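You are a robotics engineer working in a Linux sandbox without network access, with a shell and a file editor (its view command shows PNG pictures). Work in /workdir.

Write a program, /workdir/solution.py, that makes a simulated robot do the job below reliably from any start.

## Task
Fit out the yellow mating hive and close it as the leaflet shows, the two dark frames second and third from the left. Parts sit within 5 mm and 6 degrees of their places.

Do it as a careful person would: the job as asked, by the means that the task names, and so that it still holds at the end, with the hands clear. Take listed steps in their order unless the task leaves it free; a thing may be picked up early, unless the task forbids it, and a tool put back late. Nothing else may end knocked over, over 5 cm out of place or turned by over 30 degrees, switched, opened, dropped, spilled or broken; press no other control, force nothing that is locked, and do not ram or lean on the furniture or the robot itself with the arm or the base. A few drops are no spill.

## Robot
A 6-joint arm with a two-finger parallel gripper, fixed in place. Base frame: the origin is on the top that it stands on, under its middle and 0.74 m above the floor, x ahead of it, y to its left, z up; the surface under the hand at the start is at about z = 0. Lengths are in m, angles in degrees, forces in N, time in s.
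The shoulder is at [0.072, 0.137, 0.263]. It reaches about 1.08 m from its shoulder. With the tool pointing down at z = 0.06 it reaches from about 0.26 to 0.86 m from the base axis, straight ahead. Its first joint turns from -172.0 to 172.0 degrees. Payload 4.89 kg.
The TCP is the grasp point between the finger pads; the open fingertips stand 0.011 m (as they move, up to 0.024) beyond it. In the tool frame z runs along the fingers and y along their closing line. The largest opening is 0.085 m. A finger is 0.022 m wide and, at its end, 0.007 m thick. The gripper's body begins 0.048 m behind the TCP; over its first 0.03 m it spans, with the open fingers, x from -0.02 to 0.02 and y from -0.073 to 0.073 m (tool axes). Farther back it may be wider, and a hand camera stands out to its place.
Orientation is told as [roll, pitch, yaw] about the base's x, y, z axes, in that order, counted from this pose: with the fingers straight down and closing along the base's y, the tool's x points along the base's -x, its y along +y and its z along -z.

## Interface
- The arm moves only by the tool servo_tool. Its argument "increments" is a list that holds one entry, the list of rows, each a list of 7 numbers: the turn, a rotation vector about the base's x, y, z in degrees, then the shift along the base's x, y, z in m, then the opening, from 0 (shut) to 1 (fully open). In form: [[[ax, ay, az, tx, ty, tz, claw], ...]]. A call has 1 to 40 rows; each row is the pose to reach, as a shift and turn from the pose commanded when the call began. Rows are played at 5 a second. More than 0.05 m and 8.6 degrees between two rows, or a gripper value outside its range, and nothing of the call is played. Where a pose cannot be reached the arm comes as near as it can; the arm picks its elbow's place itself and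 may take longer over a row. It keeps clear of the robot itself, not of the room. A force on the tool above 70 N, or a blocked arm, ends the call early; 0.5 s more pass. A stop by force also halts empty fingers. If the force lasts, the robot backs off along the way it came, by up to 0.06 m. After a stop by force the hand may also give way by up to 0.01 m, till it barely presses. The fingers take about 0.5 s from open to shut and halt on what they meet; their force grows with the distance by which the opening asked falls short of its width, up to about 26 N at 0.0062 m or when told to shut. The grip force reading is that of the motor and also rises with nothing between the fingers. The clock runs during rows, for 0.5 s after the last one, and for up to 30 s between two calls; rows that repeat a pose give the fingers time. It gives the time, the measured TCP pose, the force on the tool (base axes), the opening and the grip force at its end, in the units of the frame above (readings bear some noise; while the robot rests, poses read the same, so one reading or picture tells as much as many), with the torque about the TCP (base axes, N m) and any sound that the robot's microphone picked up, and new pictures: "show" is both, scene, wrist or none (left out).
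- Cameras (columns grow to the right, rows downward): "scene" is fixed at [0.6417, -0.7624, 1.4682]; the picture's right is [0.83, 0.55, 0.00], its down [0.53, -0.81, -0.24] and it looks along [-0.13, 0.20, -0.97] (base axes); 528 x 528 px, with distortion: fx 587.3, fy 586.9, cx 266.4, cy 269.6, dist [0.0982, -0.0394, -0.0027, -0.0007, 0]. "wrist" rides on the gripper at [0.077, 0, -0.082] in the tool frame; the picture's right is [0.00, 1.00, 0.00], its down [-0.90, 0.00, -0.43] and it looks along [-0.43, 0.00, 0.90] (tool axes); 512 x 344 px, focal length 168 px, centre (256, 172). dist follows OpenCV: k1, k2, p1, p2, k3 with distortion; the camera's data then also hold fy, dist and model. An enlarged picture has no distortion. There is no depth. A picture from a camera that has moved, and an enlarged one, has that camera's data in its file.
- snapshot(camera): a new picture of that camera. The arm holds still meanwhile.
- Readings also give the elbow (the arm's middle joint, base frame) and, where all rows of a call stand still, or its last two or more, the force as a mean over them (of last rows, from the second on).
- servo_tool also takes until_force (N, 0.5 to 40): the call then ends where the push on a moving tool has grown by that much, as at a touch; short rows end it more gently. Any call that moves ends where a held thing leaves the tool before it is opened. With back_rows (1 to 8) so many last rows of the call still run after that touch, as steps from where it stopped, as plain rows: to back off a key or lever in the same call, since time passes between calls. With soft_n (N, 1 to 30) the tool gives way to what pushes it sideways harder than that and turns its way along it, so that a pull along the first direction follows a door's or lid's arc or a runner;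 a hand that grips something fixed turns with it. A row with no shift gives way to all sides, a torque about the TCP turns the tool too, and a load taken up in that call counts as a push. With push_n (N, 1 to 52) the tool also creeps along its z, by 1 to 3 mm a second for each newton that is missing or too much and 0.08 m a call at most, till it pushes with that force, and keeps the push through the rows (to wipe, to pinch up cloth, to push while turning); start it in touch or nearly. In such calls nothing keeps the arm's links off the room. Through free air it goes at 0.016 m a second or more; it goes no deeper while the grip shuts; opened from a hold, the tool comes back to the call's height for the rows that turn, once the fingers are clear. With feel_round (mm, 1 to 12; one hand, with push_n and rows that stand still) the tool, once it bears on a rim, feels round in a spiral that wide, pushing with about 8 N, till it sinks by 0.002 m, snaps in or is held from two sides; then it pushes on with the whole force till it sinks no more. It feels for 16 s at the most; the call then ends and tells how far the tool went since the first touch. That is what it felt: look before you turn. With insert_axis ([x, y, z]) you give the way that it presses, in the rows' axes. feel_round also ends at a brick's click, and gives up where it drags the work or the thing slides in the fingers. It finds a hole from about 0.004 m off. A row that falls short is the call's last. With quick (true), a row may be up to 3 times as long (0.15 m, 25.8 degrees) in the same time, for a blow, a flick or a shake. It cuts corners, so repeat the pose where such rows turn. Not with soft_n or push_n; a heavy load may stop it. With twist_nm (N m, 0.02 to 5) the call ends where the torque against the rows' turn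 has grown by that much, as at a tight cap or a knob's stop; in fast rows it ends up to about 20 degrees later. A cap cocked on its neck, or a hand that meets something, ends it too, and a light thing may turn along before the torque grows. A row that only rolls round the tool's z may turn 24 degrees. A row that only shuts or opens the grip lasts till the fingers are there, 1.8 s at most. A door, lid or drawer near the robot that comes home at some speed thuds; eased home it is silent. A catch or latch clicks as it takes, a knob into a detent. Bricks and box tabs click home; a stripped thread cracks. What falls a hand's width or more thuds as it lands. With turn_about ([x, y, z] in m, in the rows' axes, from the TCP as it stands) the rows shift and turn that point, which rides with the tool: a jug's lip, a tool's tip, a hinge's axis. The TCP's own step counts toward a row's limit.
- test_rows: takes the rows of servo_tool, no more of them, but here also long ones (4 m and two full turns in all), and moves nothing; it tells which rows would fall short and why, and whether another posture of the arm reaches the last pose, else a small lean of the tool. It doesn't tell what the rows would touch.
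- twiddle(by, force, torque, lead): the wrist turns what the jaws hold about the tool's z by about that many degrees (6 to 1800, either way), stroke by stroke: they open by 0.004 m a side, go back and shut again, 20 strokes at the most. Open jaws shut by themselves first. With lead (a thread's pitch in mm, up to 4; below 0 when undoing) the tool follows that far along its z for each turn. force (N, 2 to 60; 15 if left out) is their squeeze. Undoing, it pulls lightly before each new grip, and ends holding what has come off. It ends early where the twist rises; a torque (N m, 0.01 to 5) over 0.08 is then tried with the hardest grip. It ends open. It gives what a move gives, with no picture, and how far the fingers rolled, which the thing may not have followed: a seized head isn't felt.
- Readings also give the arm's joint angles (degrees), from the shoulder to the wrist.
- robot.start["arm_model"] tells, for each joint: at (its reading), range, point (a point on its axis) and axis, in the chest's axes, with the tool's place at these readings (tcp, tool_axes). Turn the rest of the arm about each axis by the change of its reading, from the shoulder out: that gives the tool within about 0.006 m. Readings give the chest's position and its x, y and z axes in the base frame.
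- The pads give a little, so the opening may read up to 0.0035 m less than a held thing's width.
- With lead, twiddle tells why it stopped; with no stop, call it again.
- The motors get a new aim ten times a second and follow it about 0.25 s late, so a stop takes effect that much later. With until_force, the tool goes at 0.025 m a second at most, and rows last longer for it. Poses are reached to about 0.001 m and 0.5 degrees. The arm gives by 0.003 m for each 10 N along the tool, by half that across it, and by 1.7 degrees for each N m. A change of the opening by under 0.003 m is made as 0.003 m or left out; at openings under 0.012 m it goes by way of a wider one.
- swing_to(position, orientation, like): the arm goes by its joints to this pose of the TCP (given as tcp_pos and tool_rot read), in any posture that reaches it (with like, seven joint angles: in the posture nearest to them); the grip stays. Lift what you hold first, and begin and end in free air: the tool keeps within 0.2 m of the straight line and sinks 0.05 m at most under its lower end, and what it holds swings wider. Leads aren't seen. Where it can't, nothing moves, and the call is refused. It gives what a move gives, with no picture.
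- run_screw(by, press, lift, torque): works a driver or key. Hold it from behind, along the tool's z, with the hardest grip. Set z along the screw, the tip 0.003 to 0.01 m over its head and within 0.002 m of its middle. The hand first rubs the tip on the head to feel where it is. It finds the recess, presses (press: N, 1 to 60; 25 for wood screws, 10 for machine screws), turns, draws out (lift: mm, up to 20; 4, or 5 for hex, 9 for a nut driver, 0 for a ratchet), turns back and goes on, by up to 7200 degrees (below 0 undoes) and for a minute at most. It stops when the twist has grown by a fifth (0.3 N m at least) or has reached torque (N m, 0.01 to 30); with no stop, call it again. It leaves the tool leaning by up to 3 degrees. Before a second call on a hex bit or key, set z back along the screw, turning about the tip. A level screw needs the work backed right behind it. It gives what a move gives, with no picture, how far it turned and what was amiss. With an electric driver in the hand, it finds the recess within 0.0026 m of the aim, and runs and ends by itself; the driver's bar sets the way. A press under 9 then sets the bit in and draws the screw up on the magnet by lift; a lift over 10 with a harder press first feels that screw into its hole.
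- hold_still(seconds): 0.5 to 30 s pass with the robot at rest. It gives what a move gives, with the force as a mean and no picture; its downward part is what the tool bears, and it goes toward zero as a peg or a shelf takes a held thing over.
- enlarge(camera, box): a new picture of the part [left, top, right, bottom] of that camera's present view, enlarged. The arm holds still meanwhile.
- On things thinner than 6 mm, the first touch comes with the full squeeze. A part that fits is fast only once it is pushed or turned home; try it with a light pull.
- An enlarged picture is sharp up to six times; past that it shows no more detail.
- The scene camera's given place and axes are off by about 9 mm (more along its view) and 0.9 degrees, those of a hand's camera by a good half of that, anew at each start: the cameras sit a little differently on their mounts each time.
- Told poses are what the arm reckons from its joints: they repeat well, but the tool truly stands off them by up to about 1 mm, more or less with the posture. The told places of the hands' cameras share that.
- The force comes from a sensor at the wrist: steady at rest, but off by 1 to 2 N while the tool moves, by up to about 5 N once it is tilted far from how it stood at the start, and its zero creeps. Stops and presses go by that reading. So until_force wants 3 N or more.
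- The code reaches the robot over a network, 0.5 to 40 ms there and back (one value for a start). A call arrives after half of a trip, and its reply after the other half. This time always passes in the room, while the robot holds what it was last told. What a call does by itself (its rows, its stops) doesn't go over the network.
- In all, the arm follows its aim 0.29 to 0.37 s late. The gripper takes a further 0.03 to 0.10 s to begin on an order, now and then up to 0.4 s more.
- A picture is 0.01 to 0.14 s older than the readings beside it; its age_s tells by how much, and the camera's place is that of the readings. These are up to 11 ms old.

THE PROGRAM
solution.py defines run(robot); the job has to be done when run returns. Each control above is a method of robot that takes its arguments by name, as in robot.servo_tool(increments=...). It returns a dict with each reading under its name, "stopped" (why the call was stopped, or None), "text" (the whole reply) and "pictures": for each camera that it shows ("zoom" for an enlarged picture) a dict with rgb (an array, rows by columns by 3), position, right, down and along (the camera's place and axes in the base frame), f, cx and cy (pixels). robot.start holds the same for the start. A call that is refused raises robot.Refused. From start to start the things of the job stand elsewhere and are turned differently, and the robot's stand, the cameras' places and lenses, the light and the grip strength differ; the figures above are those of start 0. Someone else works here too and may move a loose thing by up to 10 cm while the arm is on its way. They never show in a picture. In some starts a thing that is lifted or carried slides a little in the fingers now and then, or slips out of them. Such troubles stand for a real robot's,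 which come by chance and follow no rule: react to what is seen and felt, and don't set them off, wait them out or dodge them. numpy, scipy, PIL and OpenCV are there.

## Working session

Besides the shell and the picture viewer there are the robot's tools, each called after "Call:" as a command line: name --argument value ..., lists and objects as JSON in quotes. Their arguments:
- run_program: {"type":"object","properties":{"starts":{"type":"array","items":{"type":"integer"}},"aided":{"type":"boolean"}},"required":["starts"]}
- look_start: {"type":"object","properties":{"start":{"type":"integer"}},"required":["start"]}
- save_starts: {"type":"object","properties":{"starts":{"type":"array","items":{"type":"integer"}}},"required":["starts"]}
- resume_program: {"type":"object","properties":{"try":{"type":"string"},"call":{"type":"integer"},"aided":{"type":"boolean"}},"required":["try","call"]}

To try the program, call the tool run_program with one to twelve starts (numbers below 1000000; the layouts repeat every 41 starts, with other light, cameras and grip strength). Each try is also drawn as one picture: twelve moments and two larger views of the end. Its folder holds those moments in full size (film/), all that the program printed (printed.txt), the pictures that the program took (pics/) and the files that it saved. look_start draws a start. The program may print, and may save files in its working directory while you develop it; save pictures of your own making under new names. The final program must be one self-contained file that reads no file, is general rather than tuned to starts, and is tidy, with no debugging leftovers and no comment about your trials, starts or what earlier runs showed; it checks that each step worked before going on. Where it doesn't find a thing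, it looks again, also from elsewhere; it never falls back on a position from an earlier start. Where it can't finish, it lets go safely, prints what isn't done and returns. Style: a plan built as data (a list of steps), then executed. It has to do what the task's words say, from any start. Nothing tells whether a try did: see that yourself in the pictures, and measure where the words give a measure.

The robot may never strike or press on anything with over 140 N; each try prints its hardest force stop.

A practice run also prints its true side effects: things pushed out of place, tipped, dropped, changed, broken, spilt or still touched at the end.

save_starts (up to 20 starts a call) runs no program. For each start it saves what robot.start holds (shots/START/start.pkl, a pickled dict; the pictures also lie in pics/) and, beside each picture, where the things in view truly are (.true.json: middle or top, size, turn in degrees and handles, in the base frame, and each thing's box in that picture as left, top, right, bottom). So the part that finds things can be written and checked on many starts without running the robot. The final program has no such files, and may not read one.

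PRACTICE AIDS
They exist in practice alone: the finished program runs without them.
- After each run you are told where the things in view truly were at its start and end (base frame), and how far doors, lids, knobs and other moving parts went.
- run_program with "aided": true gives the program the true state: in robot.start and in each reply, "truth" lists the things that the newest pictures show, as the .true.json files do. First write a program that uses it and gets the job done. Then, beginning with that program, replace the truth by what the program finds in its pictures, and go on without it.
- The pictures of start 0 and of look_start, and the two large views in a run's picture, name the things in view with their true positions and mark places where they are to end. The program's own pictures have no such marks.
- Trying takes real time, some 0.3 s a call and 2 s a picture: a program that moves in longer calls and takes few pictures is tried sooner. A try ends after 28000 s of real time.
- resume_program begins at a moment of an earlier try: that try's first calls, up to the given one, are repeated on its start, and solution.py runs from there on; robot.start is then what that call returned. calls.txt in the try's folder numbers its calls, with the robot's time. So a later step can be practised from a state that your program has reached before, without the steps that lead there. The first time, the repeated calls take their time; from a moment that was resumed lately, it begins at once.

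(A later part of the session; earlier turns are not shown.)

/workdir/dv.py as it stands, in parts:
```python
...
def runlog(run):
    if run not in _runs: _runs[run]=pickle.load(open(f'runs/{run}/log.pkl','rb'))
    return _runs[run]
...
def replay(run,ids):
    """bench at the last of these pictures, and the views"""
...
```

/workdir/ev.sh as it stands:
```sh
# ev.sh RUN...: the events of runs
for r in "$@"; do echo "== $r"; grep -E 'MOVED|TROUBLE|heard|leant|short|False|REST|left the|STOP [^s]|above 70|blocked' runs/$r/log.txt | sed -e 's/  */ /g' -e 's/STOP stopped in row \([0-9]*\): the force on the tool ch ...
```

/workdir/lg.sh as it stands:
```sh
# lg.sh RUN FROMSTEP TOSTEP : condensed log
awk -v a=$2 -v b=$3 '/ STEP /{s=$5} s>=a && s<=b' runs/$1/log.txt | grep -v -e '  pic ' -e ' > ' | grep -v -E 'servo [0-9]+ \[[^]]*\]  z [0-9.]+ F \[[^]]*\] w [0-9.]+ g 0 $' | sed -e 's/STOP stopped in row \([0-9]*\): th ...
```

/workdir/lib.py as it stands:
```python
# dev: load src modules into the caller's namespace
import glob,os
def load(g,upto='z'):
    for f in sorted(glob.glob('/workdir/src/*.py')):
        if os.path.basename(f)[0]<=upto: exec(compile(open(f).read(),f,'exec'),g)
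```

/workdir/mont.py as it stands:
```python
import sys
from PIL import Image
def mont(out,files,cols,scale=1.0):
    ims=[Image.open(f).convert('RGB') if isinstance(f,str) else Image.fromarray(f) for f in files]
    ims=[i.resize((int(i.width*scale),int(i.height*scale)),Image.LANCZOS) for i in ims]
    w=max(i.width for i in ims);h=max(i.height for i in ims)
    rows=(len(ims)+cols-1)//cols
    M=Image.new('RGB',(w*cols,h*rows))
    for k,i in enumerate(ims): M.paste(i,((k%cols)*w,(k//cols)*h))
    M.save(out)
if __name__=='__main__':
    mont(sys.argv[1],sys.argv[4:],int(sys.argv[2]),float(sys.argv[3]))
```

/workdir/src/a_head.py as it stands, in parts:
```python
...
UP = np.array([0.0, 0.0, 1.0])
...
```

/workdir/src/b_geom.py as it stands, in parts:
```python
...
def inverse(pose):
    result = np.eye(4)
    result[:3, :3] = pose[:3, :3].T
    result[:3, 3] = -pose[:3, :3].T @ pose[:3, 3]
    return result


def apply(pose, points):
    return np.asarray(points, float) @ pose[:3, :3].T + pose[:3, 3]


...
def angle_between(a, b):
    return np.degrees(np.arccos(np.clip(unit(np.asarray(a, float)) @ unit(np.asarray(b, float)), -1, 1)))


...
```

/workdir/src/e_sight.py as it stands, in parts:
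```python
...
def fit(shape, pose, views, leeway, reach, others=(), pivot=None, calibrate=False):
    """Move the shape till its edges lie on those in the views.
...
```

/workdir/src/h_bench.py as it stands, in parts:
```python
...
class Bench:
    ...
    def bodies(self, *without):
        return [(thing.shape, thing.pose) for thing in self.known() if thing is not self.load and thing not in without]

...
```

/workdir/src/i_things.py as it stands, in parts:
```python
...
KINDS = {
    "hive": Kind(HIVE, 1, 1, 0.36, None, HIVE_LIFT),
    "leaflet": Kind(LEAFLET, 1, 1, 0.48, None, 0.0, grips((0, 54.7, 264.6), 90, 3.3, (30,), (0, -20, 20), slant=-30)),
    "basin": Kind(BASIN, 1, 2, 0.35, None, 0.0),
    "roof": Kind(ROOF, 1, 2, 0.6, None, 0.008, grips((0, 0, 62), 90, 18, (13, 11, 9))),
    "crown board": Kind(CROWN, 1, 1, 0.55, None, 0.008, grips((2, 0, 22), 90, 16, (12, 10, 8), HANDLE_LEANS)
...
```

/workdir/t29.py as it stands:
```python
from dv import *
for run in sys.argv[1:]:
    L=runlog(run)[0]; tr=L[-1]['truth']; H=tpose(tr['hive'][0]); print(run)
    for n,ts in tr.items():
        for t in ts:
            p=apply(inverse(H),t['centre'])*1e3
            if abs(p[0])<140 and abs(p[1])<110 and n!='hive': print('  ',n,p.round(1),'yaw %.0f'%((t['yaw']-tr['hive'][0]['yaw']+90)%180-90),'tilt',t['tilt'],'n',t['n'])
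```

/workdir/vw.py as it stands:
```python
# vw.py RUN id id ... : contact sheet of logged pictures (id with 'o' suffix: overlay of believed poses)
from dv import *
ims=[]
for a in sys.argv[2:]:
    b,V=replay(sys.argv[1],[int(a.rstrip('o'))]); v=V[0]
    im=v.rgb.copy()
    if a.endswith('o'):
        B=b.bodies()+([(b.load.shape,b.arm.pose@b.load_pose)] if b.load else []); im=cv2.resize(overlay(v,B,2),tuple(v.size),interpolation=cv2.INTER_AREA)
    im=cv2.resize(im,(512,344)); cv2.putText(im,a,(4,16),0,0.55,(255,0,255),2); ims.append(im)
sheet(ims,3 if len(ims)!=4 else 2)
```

Call:
run_program --starts '[0,1,18,2,3,5]' --aided true

```text
start 0: the program ran to its end; ended at 911 s after 375 calls; force stops 0; side effects: none; picture: runs/020_start0/film.png
truly, at the start (base frame, m): mating hive body middle [0.46, -0.33, 0.059], turned 0.0 degrees; pale wax frame middle [0.035, -0.322, 0.06], turned -5.0 degrees; dark comb frame middle [0.215, -0.337, 0.06], turned -5.0 degrees; dark comb frame middle [0.08, -0.326, 0.06], turned -5.0 degrees; pale wax frame middle [0.17, -0.334, 0.06], turned -5.0 degrees; pale wax frame middle [0.26, -0.341, 0.06], turned -5.0 degrees; bee candy block middle [0.842, -0.551, 0.053], turned 50.0 degrees; bee candy block middle [0.85, -0.267, 0.053], turned 89.0 degrees; entrance slide middle [0.859, -0.48, 0.014], turned 33.0 degrees; hive feeder middle [0.665, -0.348, 0.056], turned -157.0 degrees; queen excluder middle [0.125, -0.33, 0.057], turned -5.0 degrees; crown board middle [0.643, -0.524, 0.019], turned -161.0 degrees; queen cage middle [0.745, -0.295, 0.037], turned 34.0 degrees; feed hole cork middle [0.915, -0.357, 0.019], turned 179.0 degrees; hive roof middle [0.132, -0.506, 0.039], turned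 -5.0 degrees; mating hive leaflet middle [0.421, 0.024, 0.133], turned -12.0 degrees
truly, at the end (base frame, m): mating hive body middle [0.464, -0.297, 0.059], turned -2.0 degrees; pale wax frame middle [0.035, -0.322, 0.06], turned -5.0 degrees; dark comb frame middle [0.215, -0.337, 0.06], turned -5.0 degrees; dark comb frame middle [0.08, -0.326, 0.06], turned -5.0 degrees; pale wax frame middle [0.17, -0.334, 0.06], turned -5.0 degrees; pale wax frame middle [0.26, -0.341, 0.06], turned -5.0 degrees; bee candy block middle [0.557, -0.257, 0.063], turned 177.0 degrees; bee candy block middle [0.554, -0.308, 0.063], turned -3.0 degrees; entrance slide middle [0.426, -0.355, 0.038], turned -2.0 degrees; hive feeder middle [0.557, -0.283, 0.062], turned 178.0 degrees; queen excluder middle [0.462, -0.278, 0.061], turned -143.0 degrees; crown board middle [0.643, -0.524, 0.019], turned -161.0 degrees; queen cage middle [0.745, -0.295, 0.037], turned 34.0 degrees; feed hole cork middle [0.915, -0.357, 0.019], turned 179.0 degrees; hive roof middle [0.132, -0.506, 0.039], turned -5.0 degrees
Trying again: the entrance slide would not go into its place.
Trying again: the arm was stopped on its way (stopped in row 20: the held thing left the tool; the commanded pose is now the measured one).
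Trying again: the excluder was not found.
Trying again: the excluder was not found.
Stopped: the excluder was not found. Not done: hang the excluder beside the feeder; hang a dark frame second from the left; hang a dark frame third from the left; hang a pale frame first from the left; hang a pale frame fourth from the left; hang a pale frame fifth from the left; lay the crown board on, its big hole over the feeder; put the cork in the big hole; hang the queen cage in the small hole; put the roof on.
calls 375 pics 149 robot s 912 real s 1150

start 1: the program ran to its end; ended at 1094 s after 441 calls; force stops 0; side effects: none; picture: runs/020_start1/film.png
truly, at the start (base frame, m): mating hive body middle [0.592, -0.002, 0.059], turned -82.0 degrees; pale wax frame middle [0.251, -0.289, 0.06], turned 47.0 degrees; dark comb frame middle [0.374, -0.158, 0.06], turned 47.0 degrees; dark comb frame middle [0.282, -0.256, 0.06], turned 47.0 degrees; pale wax frame middle [0.343, -0.191, 0.06], turned 47.0 degrees; pale wax frame middle [0.405, -0.126, 0.06], turned 47.0 degrees; bee candy block middle [0.814, 0.178, 0.053], turned 145.0 degrees; bee candy block middle [0.784, 0.087, 0.053], turned -168.0 degrees; entrance slide middle [0.864, 0.203, 0.017], turned -115.0 degrees; hive feeder middle [0.734, 0.164, 0.056], turned 47.0 degrees; queen excluder middle [0.313, -0.224, 0.057], turned 47.0 degrees; crown board middle [0.943, 0.118, 0.019], turned 47.0 degrees; queen cage middle [0.803, 0.33, 0.037], turned 139.0 degrees; feed hole cork middle [0.661, 0.255, 0.011], turned -138.0 degrees; hive roof middle [0.413, -0.393, 0.039], turned -142.0 degrees; mating hive leaflet middle [0.295, 0.257, 0.133], turned 49.0 degrees
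truly, at the end (base frame, m): mating hive body middle [0.593, -0.002, 0.059], turned -82.0 degrees; entrance slide middle [0.529, 0.024, 0.039], turned -82.0 degrees; hive roof middle [0.613, 0.001, 0.131], turned -82.0 degrees
Trying again: no free way was found for the arm.
Trying again: no free way was found for the arm.
ALL DONE
calls 441 pics 148 robot s 1094 real s 1304

start 18: the program ran to its end; ended at 321 s after 127 calls; force stops 0; side effects: none; picture: runs/020_start18/film.png
truly, at the start (base frame, m): mating hive body middle [0.605, -0.1, 0.059], turned -85.0 degrees; pale wax frame middle [0.206, -0.329, 0.06], turned 44.0 degrees; dark comb frame middle [0.336, -0.204, 0.06], turned 44.0 degrees; dark comb frame middle [0.239, -0.298, 0.06], turned 44.0 degrees; pale wax frame middle [0.304, -0.235, 0.06], turned 44.0 degrees; pale wax frame middle [0.369, -0.173, 0.06], turned 44.0 degrees; bee candy block middle [0.771, 0.107, 0.053], turned -135.0 degrees; bee candy block middle [0.735, 0.192, 0.053], turned 94.0 degrees; entrance slide middle [0.786, 0.294, 0.014], turned 57.0 degrees; hive feeder middle [0.696, 0.093, 0.056], turned -119.0 degrees; queen excluder middle [0.271, -0.267, 0.057], turned 44.0 degrees; crown board middle [0.879, 0.076, 0.019], turned 45.0 degrees; queen cage middle [0.813, 0.231, 0.037], turned 160.0 degrees; feed hole cork middle [0.603, 0.249, 0.011], turned -3.0 degrees; hive roof middle [0.382, -0.403, 0.039], turned 53.0 degrees; mating hive leaflet middle [0.271, 0.237, 0.133], turned 56.0 degrees
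truly, at the end (base frame, m): mating hive body middle [0.605, -0.1, 0.059], turned -85.0 degrees; pale wax frame middle [0.206, -0.329, 0.06], turned 44.0 degrees; dark comb frame middle [0.336, -0.204, 0.06], turned 44.0 degrees; dark comb frame middle [0.239, -0.298, 0.06], turned 44.0 degrees; pale wax frame middle [0.304, -0.235, 0.06], turned 44.0 degrees; pale wax frame middle [0.369, -0.173, 0.06], turned 44.0 degrees; bee candy block middle [0.771, 0.107, 0.053], turned -135.0 degrees; bee candy block middle [0.735, 0.192, 0.053], turned 94.0 degrees; entrance slide middle [0.786, 0.294, 0.014], turned 57.0 degrees; hive feeder middle [0.696, 0.093, 0.056], turned -119.0 degrees; queen excluder middle [0.271, -0.267, 0.057], turned 44.0 degrees; crown board middle [0.879, 0.076, 0.019], turned 45.0 degrees; queen cage middle [0.813, 0.231, 0.037], turned 160.0 degrees; feed hole cork middle [0.603, 0.249, 0.011], turned -3.0 degrees; hive roof middle [0.382, -0.403, 0.039], turned 53.0 degrees
Trying again: the fingers missed the entrance slide.
Trying again: the fingers missed the entrance slide.
Stopped: the fingers missed the entrance slide. Not done: put the entrance slide in its guides; stand the feeder at the right end; put a candy block in the feeder's front half; put a candy block in the feeder's back half; hang the excluder beside the feeder; hang a dark frame second from the left; hang a dark frame third from the left; hang a pale frame first from the left; hang a pale frame fourth from the left; hang a pale frame fifth from the left; lay the crown board on, its big hole over the feeder; put the cork in the big hole; hang the queen cage in the small hole; put the roof on.
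calls 127 pics 48 robot s 321 real s 498

start 2: the program ran to its end; ended at 1066 s after 459 calls; force stops 0; side effects: none; picture: runs/020_start2/film.png
truly, at the start (base frame, m): mating hive body middle [0.674, -0.031, 0.059], turned 31.0 degrees; pale wax frame middle [0.292, -0.245, 0.06], turned 45.0 degrees; dark comb frame middle [0.419, -0.118, 0.06], turned 45.0 degrees; dark comb frame middle [0.324, -0.214, 0.06], turned 45.0 degrees; pale wax frame middle [0.387, -0.15, 0.06], turned 45.0 degrees; pale wax frame middle [0.451, -0.086, 0.06], turned 45.0 degrees; bee candy block middle [0.813, 0.242, 0.053], turned 176.0 degrees; bee candy block middle [0.861, 0.202, 0.053], turned 110.0 degrees; entrance slide middle [0.903, 0.256, 0.032], turned 45.0 degrees; hive feeder middle [0.742, 0.198, 0.056], turned 45.0 degrees; queen excluder middle [0.356, -0.182, 0.057], turned 45.0 degrees; crown board middle [0.95, 0.146, 0.019], turned 45.0 degrees; queen cage middle [0.754, 0.267, 0.037], turned 82.0 degrees; feed hole cork middle [0.684, 0.365, 0.011], turned -84.0 degrees; hive roof middle [0.498, -0.305, 0.039], turned -131.0 degrees; mating hive leaflet middle [0.305, 0.262, 0.133], turned 39.0 degrees
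truly, at the end (base frame, m): mating hive body middle [0.673, -0.031, 0.059], turned 31.0 degrees; entrance slide middle [0.674, -0.1, 0.039], turned 31.0 degrees; hive roof middle [0.664, -0.017, 0.131], turned -150.0 degrees
Trying again: the candy block did not come up.
Trying again: the dark frame would not go into its place.
Trying again: the pale frame did not come up.
ALL DONE
calls 459 pics 159 robot s 1066 real s 1283

start 3: the program ran to its end; ended at 946 s after 379 calls; force stops 0; side effects: none; picture: runs/020_start3/film.png
truly, at the start (base frame, m): mating hive body middle [0.514, -0.021, 0.059], turned 48.0 degrees; pale wax frame middle [0.227, -0.327, 0.06], turned 45.0 degrees; dark comb frame middle [0.353, -0.199, 0.06], turned 45.0 degrees; dark comb frame middle [0.259, -0.295, 0.06], turned 45.0 degrees; pale wax frame middle [0.322, -0.231, 0.06], turned 45.0 degrees; pale wax frame middle [0.385, -0.167, 0.06], turned 45.0 degrees; bee candy block middle [0.665, 0.219, 0.053], turned -159.0 degrees; bee candy block middle [0.79, 0.132, 0.053], turned -122.0 degrees; entrance slide middle [0.714, 0.275, 0.013], turned 87.0 degrees; hive feeder middle [0.712, 0.077, 0.056], turned 155.0 degrees; queen excluder middle [0.29, -0.263, 0.057], turned 45.0 degrees; crown board middle [0.879, 0.076, 0.019], turned 45.0 degrees; queen cage middle [0.799, 0.234, 0.037], turned -180.0 degrees; feed hole cork middle [0.747, 0.396, 0.011], turned 171.0 degrees; hive roof middle [0.426, -0.388, 0.039], turned -144.0 degrees; mating hive leaflet middle [0.299, 0.295, 0.133], turned 44.0 degrees
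truly, at the end (base frame, m): mating hive body middle [0.515, -0.017, 0.059], turned 47.0 degrees; entrance slide middle [0.535, -0.083, 0.038], turned 47.0 degrees; hive roof middle [0.501, -0.005, 0.131], turned -133.0 degrees
ALL DONE
calls 379 pics 127 robot s 946 real s 1139

start 5: the program ran to its end; ended at 538 s after 241 calls; force stops 0; side effects: none; picture: runs/020_start5/film.png
truly, at the start (base frame, m): mating hive body middle [0.555, 0.074, 0.059], turned 25.0 degrees; pale wax frame middle [0.246, -0.216, 0.06], turned 45.0 degrees; dark comb frame middle [0.373, -0.089, 0.06], turned 45.0 degrees; dark comb frame middle [0.278, -0.185, 0.06], turned 45.0 degrees; pale wax frame middle [0.341, -0.121, 0.06], turned 45.0 degrees; pale wax frame middle [0.405, -0.057, 0.06], turned 45.0 degrees; bee candy block middle [0.78, 0.191, 0.053], turned -104.0 degrees; bee candy block middle [0.74, 0.306, 0.053], turned -135.0 degrees; entrance slide middle [0.839, 0.309, 0.025], turned 53.0 degrees; hive feeder middle [0.681, 0.278, 0.056], turned -142.0 degrees; queen excluder middle [0.309, -0.153, 0.057], turned 45.0 degrees; crown board middle [0.922, 0.202, 0.019], turned 47.0 degrees; queen cage middle [0.751, 0.368, 0.037], turned -91.0 degrees; feed hole cork middle [0.838, 0.44, 0.019], turned -32.0 degrees; hive roof middle [0.449, -0.261, 0.039], turned 45.0 degrees; mating hive leaflet middle [0.3, 0.345, 0.133], turned 46.0 degrees
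truly, at the end (base frame, m): mating hive body middle [0.558, 0.077, 0.059], turned 25.0 degrees; pale wax frame middle [0.246, -0.217, 0.06], turned 45.0 degrees; dark comb frame middle [0.373, -0.089, 0.06], turned 45.0 degrees; dark comb frame middle [0.277, -0.185, 0.06], turned 45.0 degrees; pale wax frame middle [0.346, -0.116, 0.062], turned 45.0 degrees; pale wax frame middle [0.404, -0.057, 0.06], turned 45.0 degrees; bee candy block middle [0.618, 0.154, 0.063], turned -153.0 degrees; bee candy block middle [0.641, 0.108, 0.063], turned -149.0 degrees; entrance slide middle [0.551, 0.008, 0.038], turned 25.0 degrees; hive feeder middle [0.631, 0.13, 0.062], turned -155.0 degrees; queen excluder middle [0.31, -0.153, 0.107], turned 60.0 degrees; crown board middle [0.922, 0.202, 0.019], turned 47.0 degrees; queen cage middle [0.751, 0.368, 0.037], turned -91.0 degrees; feed hole cork middle [0.838, 0.44, 0.019], turned -32.0 degrees; hive roof middle [0.449, -0.261, 0.039], turned 45.0 degrees
Trying again: no way was found to take the candy block.
Trying again: the excluder did not come up.
Stopped: the excluder would not go into its place. Not done: hang the excluder beside the feeder; hang a dark frame second from the left; hang a dark frame third from the left; hang a pale frame first from the left; hang a pale frame fourth from the left; hang a pale frame fifth from the left; lay the crown board on, its big hole over the feeder; put the cork in the big hole; hang the queen cage in the small hole; put the roof on.
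calls 241 pics 89 robot s 538 real s 768
```

```bash
cd /workdir && N=24 bash ev.sh 020_start0 020_start1 020_start18 020_start2 020_start3 020_start5 | cut -c1-150; python t29.py 020_start1 020_start2 020_start3 | awk '$0 !~ /1[5-9][0-9]\.[0-9]\]/'
```

```text
== 020_start0
 21 63 203 MOVED leaflet [4 -2 0] yaw -12.0 -12.0 tilt 0 since 19
 61 162 322 transfer entrance slide to hive REST cost 5.4 lean 5,60 width 50.0 open 74.0 rise 30 drop 0 grip [-0.0 12.5 48.6] 2s
 97 251 428 MOVED hive [0 5 0] yaw 0.0 0.0 tilt 0 since 93
 102 259 441 MOVED hive [0 5 0] yaw 0.0 -1.0 tilt 0 since 98
 107 268 453 MOVED hive [0 5 0] yaw -1.0 -1.0 tilt 0 since 103
 112 278 467 MOVED hive [0 5 0] yaw -1.0 -2.0 tilt 0 since 108
 117 285 478 MOVED hive [0 8 0] yaw -2.0 -2.0 tilt 0 since 113
 123 294 492 TROUBLE the entrance slide would not go into its place
 126 304 506 MOVED hive [0 5 0] yaw -2.0 -3.0 tilt 0 since 121
 157 372 569 transfer entrance slide to hive REST cost 3.5 lean 6,60 width 50.0 open 64.0 rise 30 drop 0 grip [-0.0 9.9 54.1] 2s
 266 639 838 servo 20 [396 47 -2] z 224.9 F [-0.3 0.1 0.8] w 0.0 g 19 STOP stopped in row 20: the held thing left the tool
 266 639 838 TROUBLE the arm was stopped on its way (stopped in row 20: the held thing left the tool)
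 274 654 853 recognise excluder [99, 100] False q [0.01 0.28 0.24 0.21] [521 -281 57] err[59.4 -3.4 -3.6] dyaw -39.4 tilt 0.5/83.0 1s
 280 665 866 recognise excluder [101, 102, 103] False q [0.01 0.79 0.59 0.49] [521 -281 57] err[59.4 -3.4 -3.6] dyaw -39.4 tilt 0.5/83.0 4s
 286 680 885 recognise excluder [104, 105, 106] False q [0.02 0.78 0.52 0.50] [521 -281 57] err[59.4 -3.4 -3.6] dyaw -39.4 tilt 0.5/83.0 7s
 294 701 917 recognise excluder [107, 108, 109, 110] False q [0.01 0.84 0.83 0.74] [521 -281 57] err[59.4 -3.4 -3.6] dyaw -39.4 tilt 0.5/83.0 14s
 294 701 917 TROUBLE the excluder was not found
 302 730 942 recognise excluder [113, 114] False q [0.01 0.60 0.53 0.47] [521 -281 57] err[59.4 -3.4 -3.6] dyaw -39.4 tilt 0.5/83.0 1s
 309 745 959 recognise excluder [115, 116, 117] False q [0.02 0.64 0.59 0.54] [521 -281 57] err[59.4 -3.4 -3.6] dyaw -39.4 tilt 0.5/83.0 5s
 322 781 1003 recognise excluder [121, 122, 123] False q [0.24 0.83 0.81 0.70] [494 -308 69] err[32.1 -29.6 8.5] dyaw 79.8 tilt 86.9/83.0 4s
 338 816 1040 recognise excluder [128, 129, 130, 131] False q [0.24 0.48 0.44 0.35] [494 -303 70] err[32.3 -25.1 8.8] dyaw 80.3 tilt 83.9/83.0 5s
 338 816 1040 TROUBLE the excluder was not found
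 346 836 1059 recognise excluder [134, 135] False q [0.20 0.33 0.26 0.21] [494 -303 70] err[32.3 -25.1 8.8] dyaw 80.3 tilt 83.9/83.0 1s
 352 848 1074 recognise excluder [136, 137, 138] False q [0.20 0.68 0.62 0.55] [494 -303 70] err[32.3 -25.1 8.8] dyaw 80.3 tilt 83.9/83.0 4s
 90 240 411 load entrance slide [32, 33] q [0.65 0.68] moved [-3.7 -0.2 0.1] [-0.2 -7.9 0.0] err[-0.6 -3.1 -2.4] dyaw 0.0 tilt 7.5/1.0
 126 304 506 load entrance slide [48] q [0.51 0.85] moved [4.3 -0.7 -1.0] [-0.3 8.2 -0.1] err[1.9 0.1 -0.9] dyaw 0.3 tilt 8.0/8.0
== 020_start1
 36 93 247 MOVED leaflet [14 34 0] yaw 49.0 29.0 tilt 0 since 26
 68 168 349 transfer entrance slide to None REST cost 2.4 lean 10,3 width 50.0 open 64.0 rise 110 drop 0 grip [-0.0 12.5 36.6] 12s
 91 241 431 TROUBLE no free way was found for the arm
 120 310 501 TROUBLE no free way was found for the arm
 144 362 555 transfer entrance slide to hive REST cost 3.1 lean 23,29 width 50.0 open 74.0 rise 30 drop 0 grip [-0.0 4.7 59.3] 5s
 437 1086 1298 MOVED leaflet [-18 -35 0] yaw 29.0 49.0 tilt 0 since 426
== 020_start18
 17 28 178 recognise excluder [0, 1, 2, 3, 4, 5, 6, 7] False q [0.54 0.54 0.15 0.15] None 4s
 17 28 184 recognise excluder [0, 1, 2, 3, 4, 5, 6, 7] False q [0.54 0.55 0.45 0.42] None 5s
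 31 93 244 MOVED leaflet [-9 115 0] yaw 56.0 44.0 tilt 0 since 21
 66 184 346 TROUBLE the fingers missed the entrance slide
 87 230 402 TROUBLE the fingers missed the entrance slide
 108 275 452 TROUBLE the fingers missed the entrance slide
 123 312 490 MOVED leaflet [9 -113 0] yaw 44.0 56.0 tilt 0 since 113
== 020_start2
 31 83 235 MOVED leaflet [17 26 0] yaw 39.0 27.0 tilt 0 since 21
 120 294 476 servo 8 [0 0 30] {'until_force': 12} z 131.9 F [0.2 0.4 0.0] w 0.0 g 23 STOP stopped in row 6: the held thing left the tool
 120 294 476 TROUBLE the candy block did not come up
 243 559 777 TROUBLE the dark frame would not go into its place
 292 679 893 servo 27 [0 0 110] {'until_force': 12} z 136.2 F [-0.3 0.1 0.2] w 0.0 g 24 STOP stopped in row 5: the held thing left the tool
 292 679 893 TROUBLE the pale frame did not come up
 455 1057 1276 MOVED leaflet [-18 -26 0] yaw 27.0 39.0 tilt 0 since 444
 144 341 528 load candy block [52, 53] q [0.78] moved [-2.7 0.4 1.7] [-0.6 0.1 -0.1] err[1.1 -2.4 -2.4] dyaw 0.3 tilt 0.2/0.0
 207 499 688 load dark frame [72, 73] q [0.39] moved [3.6 0.1 0.9] [-0.2 3.7 -0.1] err[-0.3 1.9 -1.7] dyaw 0.6 tilt 3.7/0.0
 217 516 712 load dark frame [76, 77] q [0.35 0.41] moved [-4.3 0.2 -0.3] [0.0 -4.5 -0.0] err[1.4 -1.7 -1.3] dyaw 0.6 tilt 4.5/4.0
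 220 519 717 load dark frame [78, 79] q [0.40] moved [3.0 0.0 -0.5] [-0.3 3.5 0.1] err[0.3 0.8 -1.2] dyaw 0.6 tilt 4.0/1.0
 230 537 743 load dark frame [82, 83] q [0.36] moved [4.5 0.3 -0.8] [-0.6 4.1 0.1] err[-2.7 5.6 -1.3] dyaw 0.5 tilt 4.4/4.0
 233 539 749 load dark frame [84, 85] q [0.29 0.41] moved [-8.2 -0.6 0.8] [0.8 -8.1 -0.1] err[1.2 -1.5 -1.5] dyaw 0.6 tilt 7.9/8.0
 236 543 755 load dark frame [86, 87] q [0.38] moved [3.7 0.6 -0.3] [-0.3 3.9 0.0] err[-0.1 1.7 -1.1] dyaw 0.6 tilt 4.2/1.0
== 020_start3
 18 28 175 recognise excluder [0, 1, 2, 3, 4, 5, 6, 7] False q [0.51 0.52 0.08 0.07] None 1s
 18 28 177 recognise excluder [0, 1, 2, 3, 4, 5, 6, 7] False q [0.52 0.52 0.22 0.21] None 3s
 32 90 232 MOVED leaflet [-39 47 0] yaw 44.0 40.0 tilt 0 since 22
 57 145 301 recognise pale frame [19, 20, 21] False q [0.86 1.10 0.65 0.29] None 4s
 57 145 304 recognise pale frame [19, 20, 21] False q [0.89 1.07 0.63 0.62] None 3s
 76 197 363 transfer entrance slide to hive REST cost 2.4 lean 18,29 width 50.0 open 74.0 rise 30 drop 0 grip [-0.0 4.7 59.3] 4s
 166 413 587 MOVED hive [2 4 0] yaw 48.0 47.0 tilt 0 since 160
 166 413 587 MOVED entrance slide [2 4 0] yaw 48.0 47.0 tilt 3 since 160
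 166 413 587 MOVED feeder [2 4 0] yaw -133.0 -133.0 tilt 0 since 160
 375 937 1132 MOVED leaflet [40 -47 0] yaw 40.0 44.0 tilt 0 since 365
 302 754 927 load crown board [102, 103] q [0.50 0.50] moved [-0.0 0.5 5.4] [-0.0 -0.5 0.1] err[0.3 0.8 -0.3] dyaw 0.2 tilt 0.8/1.0
== 020_start5
 51 127 281 transfer entrance slide to hive REST cost 2.2 lean 13,14 width 50.0 open 74.0 rise 30 drop 0 grip [-0.0 1.3 60.7] 4s
 124 297 478 sits_well candy block False q [0.95] off [2.1] 7.5 err[-0.3 -0.9 -0.4] dyaw 1.5 tilt 1.3/0.0
 128 305 503 TROUBLE no way was found to take the candy block
 165 398 586 servo 27 [0 0 110] {'until_force': 12} z 142.1 F [-0.3 0.4 -0.7] w 0.0 g 29 STOP stopped in row 6: the held thing left the tool
 165 398 586 TROUBLE the excluder did not come up
 216 490 705 TROUBLE the excluder would not go into its place
 240 534 764 TROUBLE the excluder would not go into its place
020_start1
   pale frame [26.7 -1.3 67.9] yaw 0 tilt 0 n 440
   pale frame [-4.7 -2.  67.9] yaw 0 tilt 0 n 440
   pale frame [-96.5  -1.2  67.9] yaw 0 tilt 0 n 440
   dark frame [-67.2  -1.3  67.9] yaw 0 tilt 0 n 440
   dark frame [-35.7   0.4  67.9] yaw 0 tilt 0 n 440
   candy block [ 89.1 -31.3  62.9] yaw -2 tilt 0 n 440
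   candy block [88.9 24.3 62.9] yaw 0 tilt 0 n 440
   entrance slide [-34.7 -78.6  38.9] yaw 0 tilt 1 n 440
   feeder [90.2 -2.2 61.9] yaw 0 tilt 0 n 440
   excluder [56.2  0.6 64.9] yaw 0 tilt 0 n 440
   crown board [ -1.3   0.6 123.9] yaw 0 tilt 0 n 440
   queen cage [-51.8   0.6 105.9] yaw 56 tilt 0 n 440
   cork [ 88.5   0.1 123.9] yaw 82 tilt 0 n 440
   roof [ -0.2   1.4 130.9] yaw 0 tilt 0 n 440
020_start2
   pale frame [-96.2   1.7  67.9] yaw 0 tilt 0 n 458
   pale frame [27.1  1.1 67.9] yaw -1 tilt 0 n 458
   pale frame [-4.3  1.3 67.9] yaw 0 tilt 0 n 458
   dark frame [-66.2   1.1  67.9] yaw 0 tilt 0 n 458
   dark frame [-35.3   0.1  67.9] yaw 0 tilt 0 n 458
   candy block [ 88.3 -25.2  62.9] yaw 0 tilt 0 n 458
   candy block [90.4 24.9 62.9] yaw -2 tilt 0 n 458
   entrance slide [-34.7 -78.5  38.9] yaw 0 tilt 3 n 458
   feeder [91.9 -1.7 61.9] yaw -2 tilt 0 n 458
   excluder [57.1  0.5 64.9] yaw 0 tilt 0 n 458
   crown board [  0.   -1.3 123.9] yaw 0 tilt 0 n 458
   queen cage [-50.6  -0.1 105.9] yaw 15 tilt 0 n 458
   cork [ 89.2  -2.4 123.9] yaw 47 tilt 0 n 458
   roof [ -0.5  -2.2 130.9] yaw -1 tilt 0 n 458
020_start3
   pale frame [27.5  0.  67.9] yaw 0 tilt 0 n 378
   pale frame [-4.3 -1.  67.9] yaw 0 tilt 0 n 378
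   pale frame [-96.2   0.8  67.9] yaw 0 tilt 0 n 378
   dark frame [-35.4   0.1  67.9] yaw 0 tilt 0 n 378
   dark frame [-65.8   0.5  67.9] yaw 0 tilt 0 n 378
   candy block [89.3 24.8 62.9] yaw 0 tilt 0 n 378
   candy block [ 90.4 -24.8  62.9] yaw 1 tilt 0 n 378
   entrance slide [-34.6 -78.4  37.9] yaw 0 tilt 3 n 378
   feeder [91.9 -0.1 61.9] yaw 0 tilt 0 n 378
   excluder [57.3  0.4 64.9] yaw 0 tilt 0 n 378
   crown board [ -0.8  -0.4 123.9] yaw 0 tilt 0 n 378
   queen cage [-50.3  -1.5 105.9] yaw 76 tilt 0 n 378
   cork [ 89.8   0.7 123.9] yaw -34 tilt 0 n 378
   roof [ -0.8  -0.4 130.9] yaw 0 tilt 0 n 378
```

```bash
cd /workdir && bash lg.sh 020_start0 3 3 | grep -v 'recognise hive' | sed -n '12,62p' | cut -c1-150; python vw.py 020_start0 32 32o 33o 34 34o 48o
```

```text
 73 200 365 servo 9 [0 -0 -9] u4.0 z 121.1 F [3.7 1.5 -0.4] w 50.0 g 25 TOUCH8
 75 205 370 servo 14 [0 -57 32] u8 z 152.4 F [3.3 1.5 -1.8] w 55.2 g 0 
 81 216 382 recognise entrance slide [28, 29, 30] True q [0.96] [536 -366 96] err[0.4 0.2 -0.7] dyaw 0.2 tilt 0.4/0.0 0s
 81 216 382 transfer entrance slide to hive final cost 2.4 lean 19,20 width 15.0 open 29.0 rise 110 drop 0 grip [0.0 -24.4 60.6] 0s
 83 219 385 recognise entrance slide [31] True q [1.25] [538 -366 96] err[1.7 -0.1 -0.6] dyaw 0.0 tilt 0.4/0.0 0s
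 84 223 388 servo 17 [2 -22 -62] u4.0 z 131.6 F [0.2 0.3 0.8] w 28.8 g 0 
 85 224 390 servo 3 [0 0 0] z 131.6 F [0.1 0.3 0.6] w 16.0 g 26 
 86 230 397 servo 26 [0 0 110] u12 z 241.4 F [0.2 0.3 0.0] w 16.0 g 26 
 87 237 405 servo 31 [-96 -47 -54] z 187.4 F [1.1 0.5 -0.5] w 16.0 g 26 
 88 240 409 servo 10 [-16 -5 -65] z 121.5 F [1.1 0.1 -0.3] w 16.0 g 25 
 90 240 411 load entrance slide [32, 33] q [0.65 0.68] moved [-3.7 -0.2 0.1] [-0.2 -7.9 0.0] err[-0.6 -3.1 -2.4] dyaw 0.0 tilt 7.5/1.0
 91 243 414 servo 5 [0 -3 0] z 121.9 F [1.4 0.1 -1.1] w 16.0 g 26 
 93 243 417 load entrance slide [34, 35] q [0.64 0.62] moved [0.3 -0.2 0.4] [0.0 0.6 -0.0] err[-0.4 -2.4 -2.9] dyaw -0.1 tilt 0.9/8.0
 94 248 423 servo 23 [0 10 -41] u4.0 z 102.1 F [0.6 0.6 -0.6] w 16.0 g 27 TOUCH15
 95 249 425 servo 6 [0 -9 20] z 122.6 F [1.7 0.3 -0.8] w 16.0 g 26 
 96 251 427 servo 4 [-0 -1 -0] z 122.5 F [1.5 0.4 -0.7] w 16.0 g 26 
 97 251 428 MOVED hive [0 5 0] yaw 0.0 0.0 tilt 0 since 93
 98 251 429 load entrance slide [36, 37] q [0.63 0.50] moved [0.5 -0.0 0.1] [0.0 0.5 -0.0] err[-0.3 -2.2 -3.5] dyaw -0.1 tilt 0.4/7.0
 99 256 436 servo 24 [-0 16 -42] u4.0 z 101.8 F [0.6 0.0 -0.7] w 16.0 g 26 TOUCH16
 100 258 438 servo 6 [-0 -10 21] z 123.1 F [1.5 0.5 -0.8] w 16.0 g 26 
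 101 259 440 servo 4 [0 0 -0] z 123.0 F [1.5 0.4 -1.0] w 16.0 g 26 
 102 259 441 MOVED hive [0 5 0] yaw 0.0 -1.0 tilt 0 since 98
 103 259 442 load entrance slide [38, 39] q [0.61 0.65] moved [-0.0 -0.3 0.1] [0.2 0.1 0.0] err[-0.1 -1.9 -3.1] dyaw -0.2 tilt 0.1/7.0
 104 264 448 servo 23 [0 15 -42] u4.0 z 103.4 F [0.5 0.0 -0.1] w 16.0 g 26 TOUCH15
 105 266 451 servo 6 [1 -9 19] z 122.9 F [1.4 0.7 -1.2] w 16.0 g 25 
 106 268 453 servo 4 [-2 -0 -0] z 122.9 F [1.3 0.4 -0.6] w 16.0 g 26 
 107 268 453 MOVED hive [0 5 0] yaw -1.0 -1.0 tilt 0 since 103
 108 268 455 load entrance slide [40, 41] q [0.66 0.67] moved [-0.4 -0.1 -0.0] [-0.0 -0.3 -0.0] err[-0.1 -2.7 -3.4] dyaw 0.5 tilt 0.8/7.0
 109 274 462 servo 24 [-2 15 -42] u4.0 z 86.5 F [1.8 0.8 0.6] w 16.0 g 26 TOUCH23
 110 276 465 servo 8 [0 -10 36] z 122.7 F [0.9 0.5 -0.6] w 16.0 g 26 
 111 278 467 servo 4 [1 -0 -0] z 122.5 F [1.6 0.6 -0.5] w 16.0 g 26 
 112 278 467 MOVED hive [0 5 0] yaw -1.0 -2.0 tilt 0 since 108
 113 278 468 load entrance slide [42, 43] q [0.68] moved [-0.5 -0.3 0.0] [-0.1 -1.4 0.2] err[-1.5 -2.8 -4.0] dyaw 0.3 tilt 1.6/7.0
 114 282 473 servo 24 [0 17 -42] u4.0 z 101.9 F [0.4 0.3 -0.2] w 16.0 g 26 TOUCH17
 115 284 476 servo 6 [-0 -10 21] z 122.4 F [1.3 0.5 -0.6] w 16.0 g 26 
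 116 285 478 servo 4 [0 -2 0] z 123.4 F [1.2 1.0 -0.8] w 16.0 g 26 
 117 285 478 MOVED hive [0 8 0] yaw -2.0 -2.0 tilt 0 since 113
 118 285 480 load entrance slide [44, 45] q [0.65 0.49] moved [-0.2 -0.2 0.0] [-0.0 -0.2 0.1] err[-1.1 -2.8 -3.9] dyaw -0.1 tilt 0.5/9.0
 119 288 483 servo 4 [-1 9 -1] z 122.0 F [1.4 0.1 -0.8] w 16.0 g 26 
 121 288 484 load entrance slide [46, 47] q [0.67] moved [0.1 0.1 -0.3] [0.0 0.5 -0.0] err[-1.2 -2.1 -3.9] dyaw -0.5 tilt 0.7/9.0
 122 292 490 servo 23 [1 8 -41] u4.0 z 102.4 F [0.8 -0.1 -0.2] w 16.0 g 26 TOUCH15
 123 294 492 servo 6 [-0 -10 20] z 122.8 F [1.2 0.8 -0.9] w 16.0 g 26 
 123 294 492 TROUBLE the entrance slide would not go into its place
 124 302 502 servo 35 [93 14 90] z 213.0 F [-0.1 0.0 0.6] w 16.0 g 26 
 125 304 505 servo 8 [19 13 19] z 232.3 F [0.0 0.1 0.8] w 16.0 g 26 
 126 304 506 MOVED hive [0 5 0] yaw -2.0 -3.0 tilt 0 since 121
 126 304 506 load entrance slide [48] q [0.51 0.85] moved [4.3 -0.7 -1.0] [-0.3 8.2 -0.1] err[1.9 0.1 -0.9] dyaw 0.3 tilt 8.0/8.0
 127 306 509 servo 5 [-0 -1 -1] z 231.8 F [0.3 -0.1 0.6] w 16.0 g 26 
 128 306 509 load entrance slide [49] q [0.84] moved [0.2 0.1 0.0] [-0.1 0.0 -0.2] err[1.8 -0.1 -0.2] dyaw 0.1 tilt 0.3/0.0
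 129 315 519 servo 40 [-0 0 -94] u4.0 z 136.9 F [0.2 -0.1 0.8] w 16.0 g 26 
 130 316 520 servo 1 [0 0 0] u4.0 z 137.1 F [0.2 -0.2 0.6] w 16.0 g 25 
```

View /workdir/tmp/a.png

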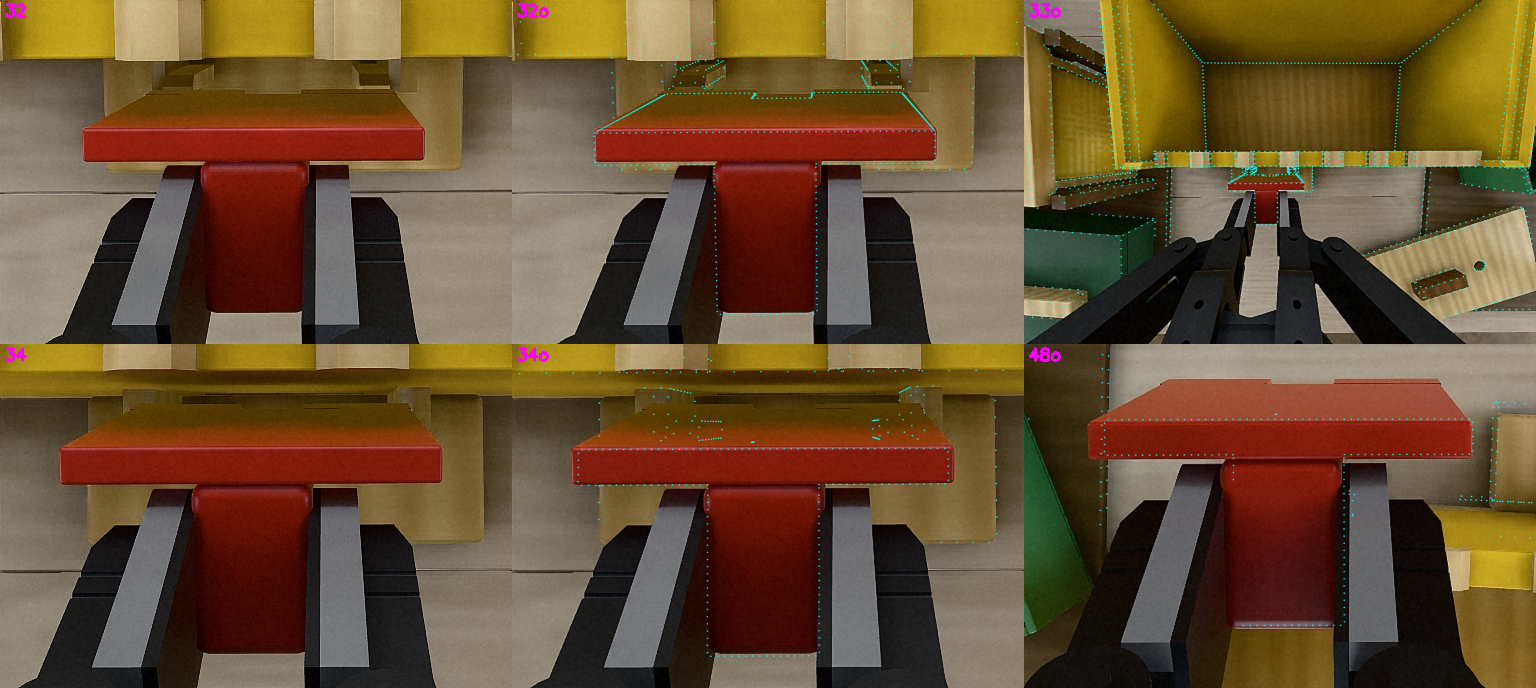

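```bash
cd /workdir && cat > t31.py <<'E'
from dv import *
for run in sys.argv[1:]:
    L=runlog(run)[0]; out=[]
    for i,l in enumerate(L):
        S=l['state']
        if S['load'] is None or (i and L[i-1]['state']['load'] is not None): continue
        b,V=replay(run,[i]); T=b.arm.pose
        m=fit(b.load.shape,T@b.load_pose,V,(1,3,1,0.3,1,0.3),0.003,b.bodies(),T)
        d=(inverse(T)@m.pose)[:3,3]-b.load_pose[:3,3]; d=apply(inverse(T)@m.pose,apply(inverse(b.load_pose),(0,0,0.02)))
        out.append('%s %.1f'%(b.load.name[:3],d[1]*1e3))
    print(run,' '.join(out))
E
python t31.py 020_start0 020_start1 020_start2 020_start3 020_start5 018_start13; grep -h calibrate runs/020_start{0,2,3}/log.txt | cut -c1-130
```

```text
020_start0 ent 0.3 ent 0.4 ent -0.2 ent -0.2 fee -1.3 can 0.2 can -2.0
020_start1 ent -1.1 ent 1.0 ent 0.8 ent 0.6 ent 0.3 fee -0.9 can 0.2 can 0.3 exc 0.4 dar 0.2 dar 0.5 pal 0.4 pal 0.5 pal 0.0 cro -1.0 cor -1.1 que -0.9 roo 0.6
020_start2 ent 0.0 fee -0.2 can 0.2 can 0.1 exc 0.3 dar 0.0 dar -0.0 dar 0.3 pal -0.0 pal -0.1 pal 0.1 cro -0.3 cor 1.2 que 0.2 roo -0.2
020_start3 ent -0.7 ent -0.1 fee 0.5 can -0.8 can -0.3 exc -0.6 dar -0.4 dar -0.3 pal -0.4 pal -0.3 pal -0.6 cro 0.6 cor -0.5 que -0.6 roo -0.1
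020_start5 ent -0.5 ent -0.0 fee 0.6 can 1.0 can 0.2 exc -0.1
018_start13 ent -0.6 ent -0.9 fee -1.8 can -1.0 can -0.2 exc -0.9 dar -1.1 dar -0.9 pal -0.8 pal -0.7 pal -1.0 cro -2.0 cor 0.5 cor -0.1 que -1.7 roo -1.5
  17    28    25  calibrate [8.0 1.9 4.2] [0.25 0.01 0.03] 
  17    28    59  calibrate [8.6 1.3 4.5] [-0.16 -0.19 0.24] err[-0.1 0.9 0.6] dyaw -0.1 tilt 0.5/0.0
  42   110   257  calibrate [8.4 1.2 4.8] [-0.27 -0.03 0.23] err[1.0 1.0 1.1] dyaw -0.0 tilt 0.3/0.0
  17    22    20  calibrate [2.4 -4.5 -2.0] [0.35 0.07 0.30] 
  17    22    47  calibrate [3.2 -4.1 -2.1] [0.56 -0.24 0.47] err[1.7 -2.2 0.9] dyaw -0.6 tilt 0.3/0.0
  41   104   258  calibrate [3.1 -3.8 -1.9] [0.64 -0.29 0.36] err[-0.1 -0.6 1.4] dyaw -0.4 tilt 0.2/0.0
  18    28    25  calibrate [0.8 5.0 -3.1] [0.11 -0.24 -0.21] 
  18    28    63  calibrate [0.5 5.0 -3.0] [0.13 -0.13 -0.28] err[-0.7 -0.3 0.9] dyaw -0.3 tilt 0.1/0.0
  43   111   256  calibrate [0.5 5.0 -2.9] [0.14 -0.14 -0.29] err[-1.1 0.2 1.4] dyaw -0.2 tilt 0.1/0.0
```

```bash
cd /workdir && cat > t32.py <<'E'
from dv import *
for run in sys.argv[1:]:
    L=runlog(run)[0]; out=[]
    for i,l in enumerate(L):
        S=l['state']
        if S['load'] is None or (i and L[i-1]['state']['load'] is not None): continue
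        name=S['things'][S['load']][0]; sh=KINDS[name].shape; P=S['tool']@S['load_pose']; m=apply(P,sh.middle)
        ts=[t for t in l['truth'].get(name,[]) if t['n']>=S['n']-1]
        if not ts: out.append(name[:3]+' ?'); continue
        t=min(ts,key=lambda t:np.linalg.norm(m-t['centre'])); d=(np.array(t['centre'])-m)@S['tool'][:3,:3]*1e3
        dt=t['tilt']-angle_between(P[:3,2],UP)
        out.append(('%s'%name[:3])+(' %s t%.0f'%(np.round(d).astype(int),dt) if np.abs(d).max()>2.6 or abs(dt)>1.6 else ''))
    print(run,' | '.join(out))
E
python t32.py 020_start0 020_start1 020_start2 020_start3 020_start5 018_start13 018_start1 018_start18 017_start24; ls runs | tr '\n' ' '; python vw.py 020_start2 72 72o 73o 76o 84o 85o
```

```text
020_start0 ent | ent | ent | ent | fee | can | can
020_start1 ent | ent | ent | ent | ent | fee | can | can | exc | dar | dar | pal | pal | pal | cro | cor | que | roo
020_start2 ent [1 0 1] t2 | fee | can | can | exc | dar [ 3  0 -1] t0 | dar | dar | pal | pal | pal | cro [1 0 3] t-0 | cor | que | roo
020_start3 ent | ent | fee | can | can | exc | dar | dar | pal | pal [0 0 4] t-0 | pal | cro [1 0 5] t1 | cor | que | roo
020_start5 ent | ent | fee | can | can | exc [1 1 0] t2
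018_start13 ent | ent | fee | can | can | exc | dar | dar | pal | pal | pal | cro | cor | cor | que | roo
018_start1 ent | ent | ent | fee | can | can [ 3 -1 -2] t1
018_start18 ent | ent | fee | can | can
017_start24 cor | que | roo
003_start0 004_start8 005_start1 005_start13 005_start15 005_start18 005_start24 005_start7 005_start8 006_start16 007_start0 007_start1 007_start11 007_start15 007_start18 007_start22 007_start25 007_start3 007_start5 007_start9 008_start9 009_start9 010_start18 011_start0 011_start1 011_start10 011_start13 011_start15 011_start18 011_start20 011_start24 012_start24 013_start24 014_start24 015_start0 015_start13 016_start0 016_start1 016_start13 016_start18 017_start24 018_start0 018_start1 018_start13 018_start18 019_start0 020_start0 020_start1 020_start18 020_start2 020_start3 020_start5 
```

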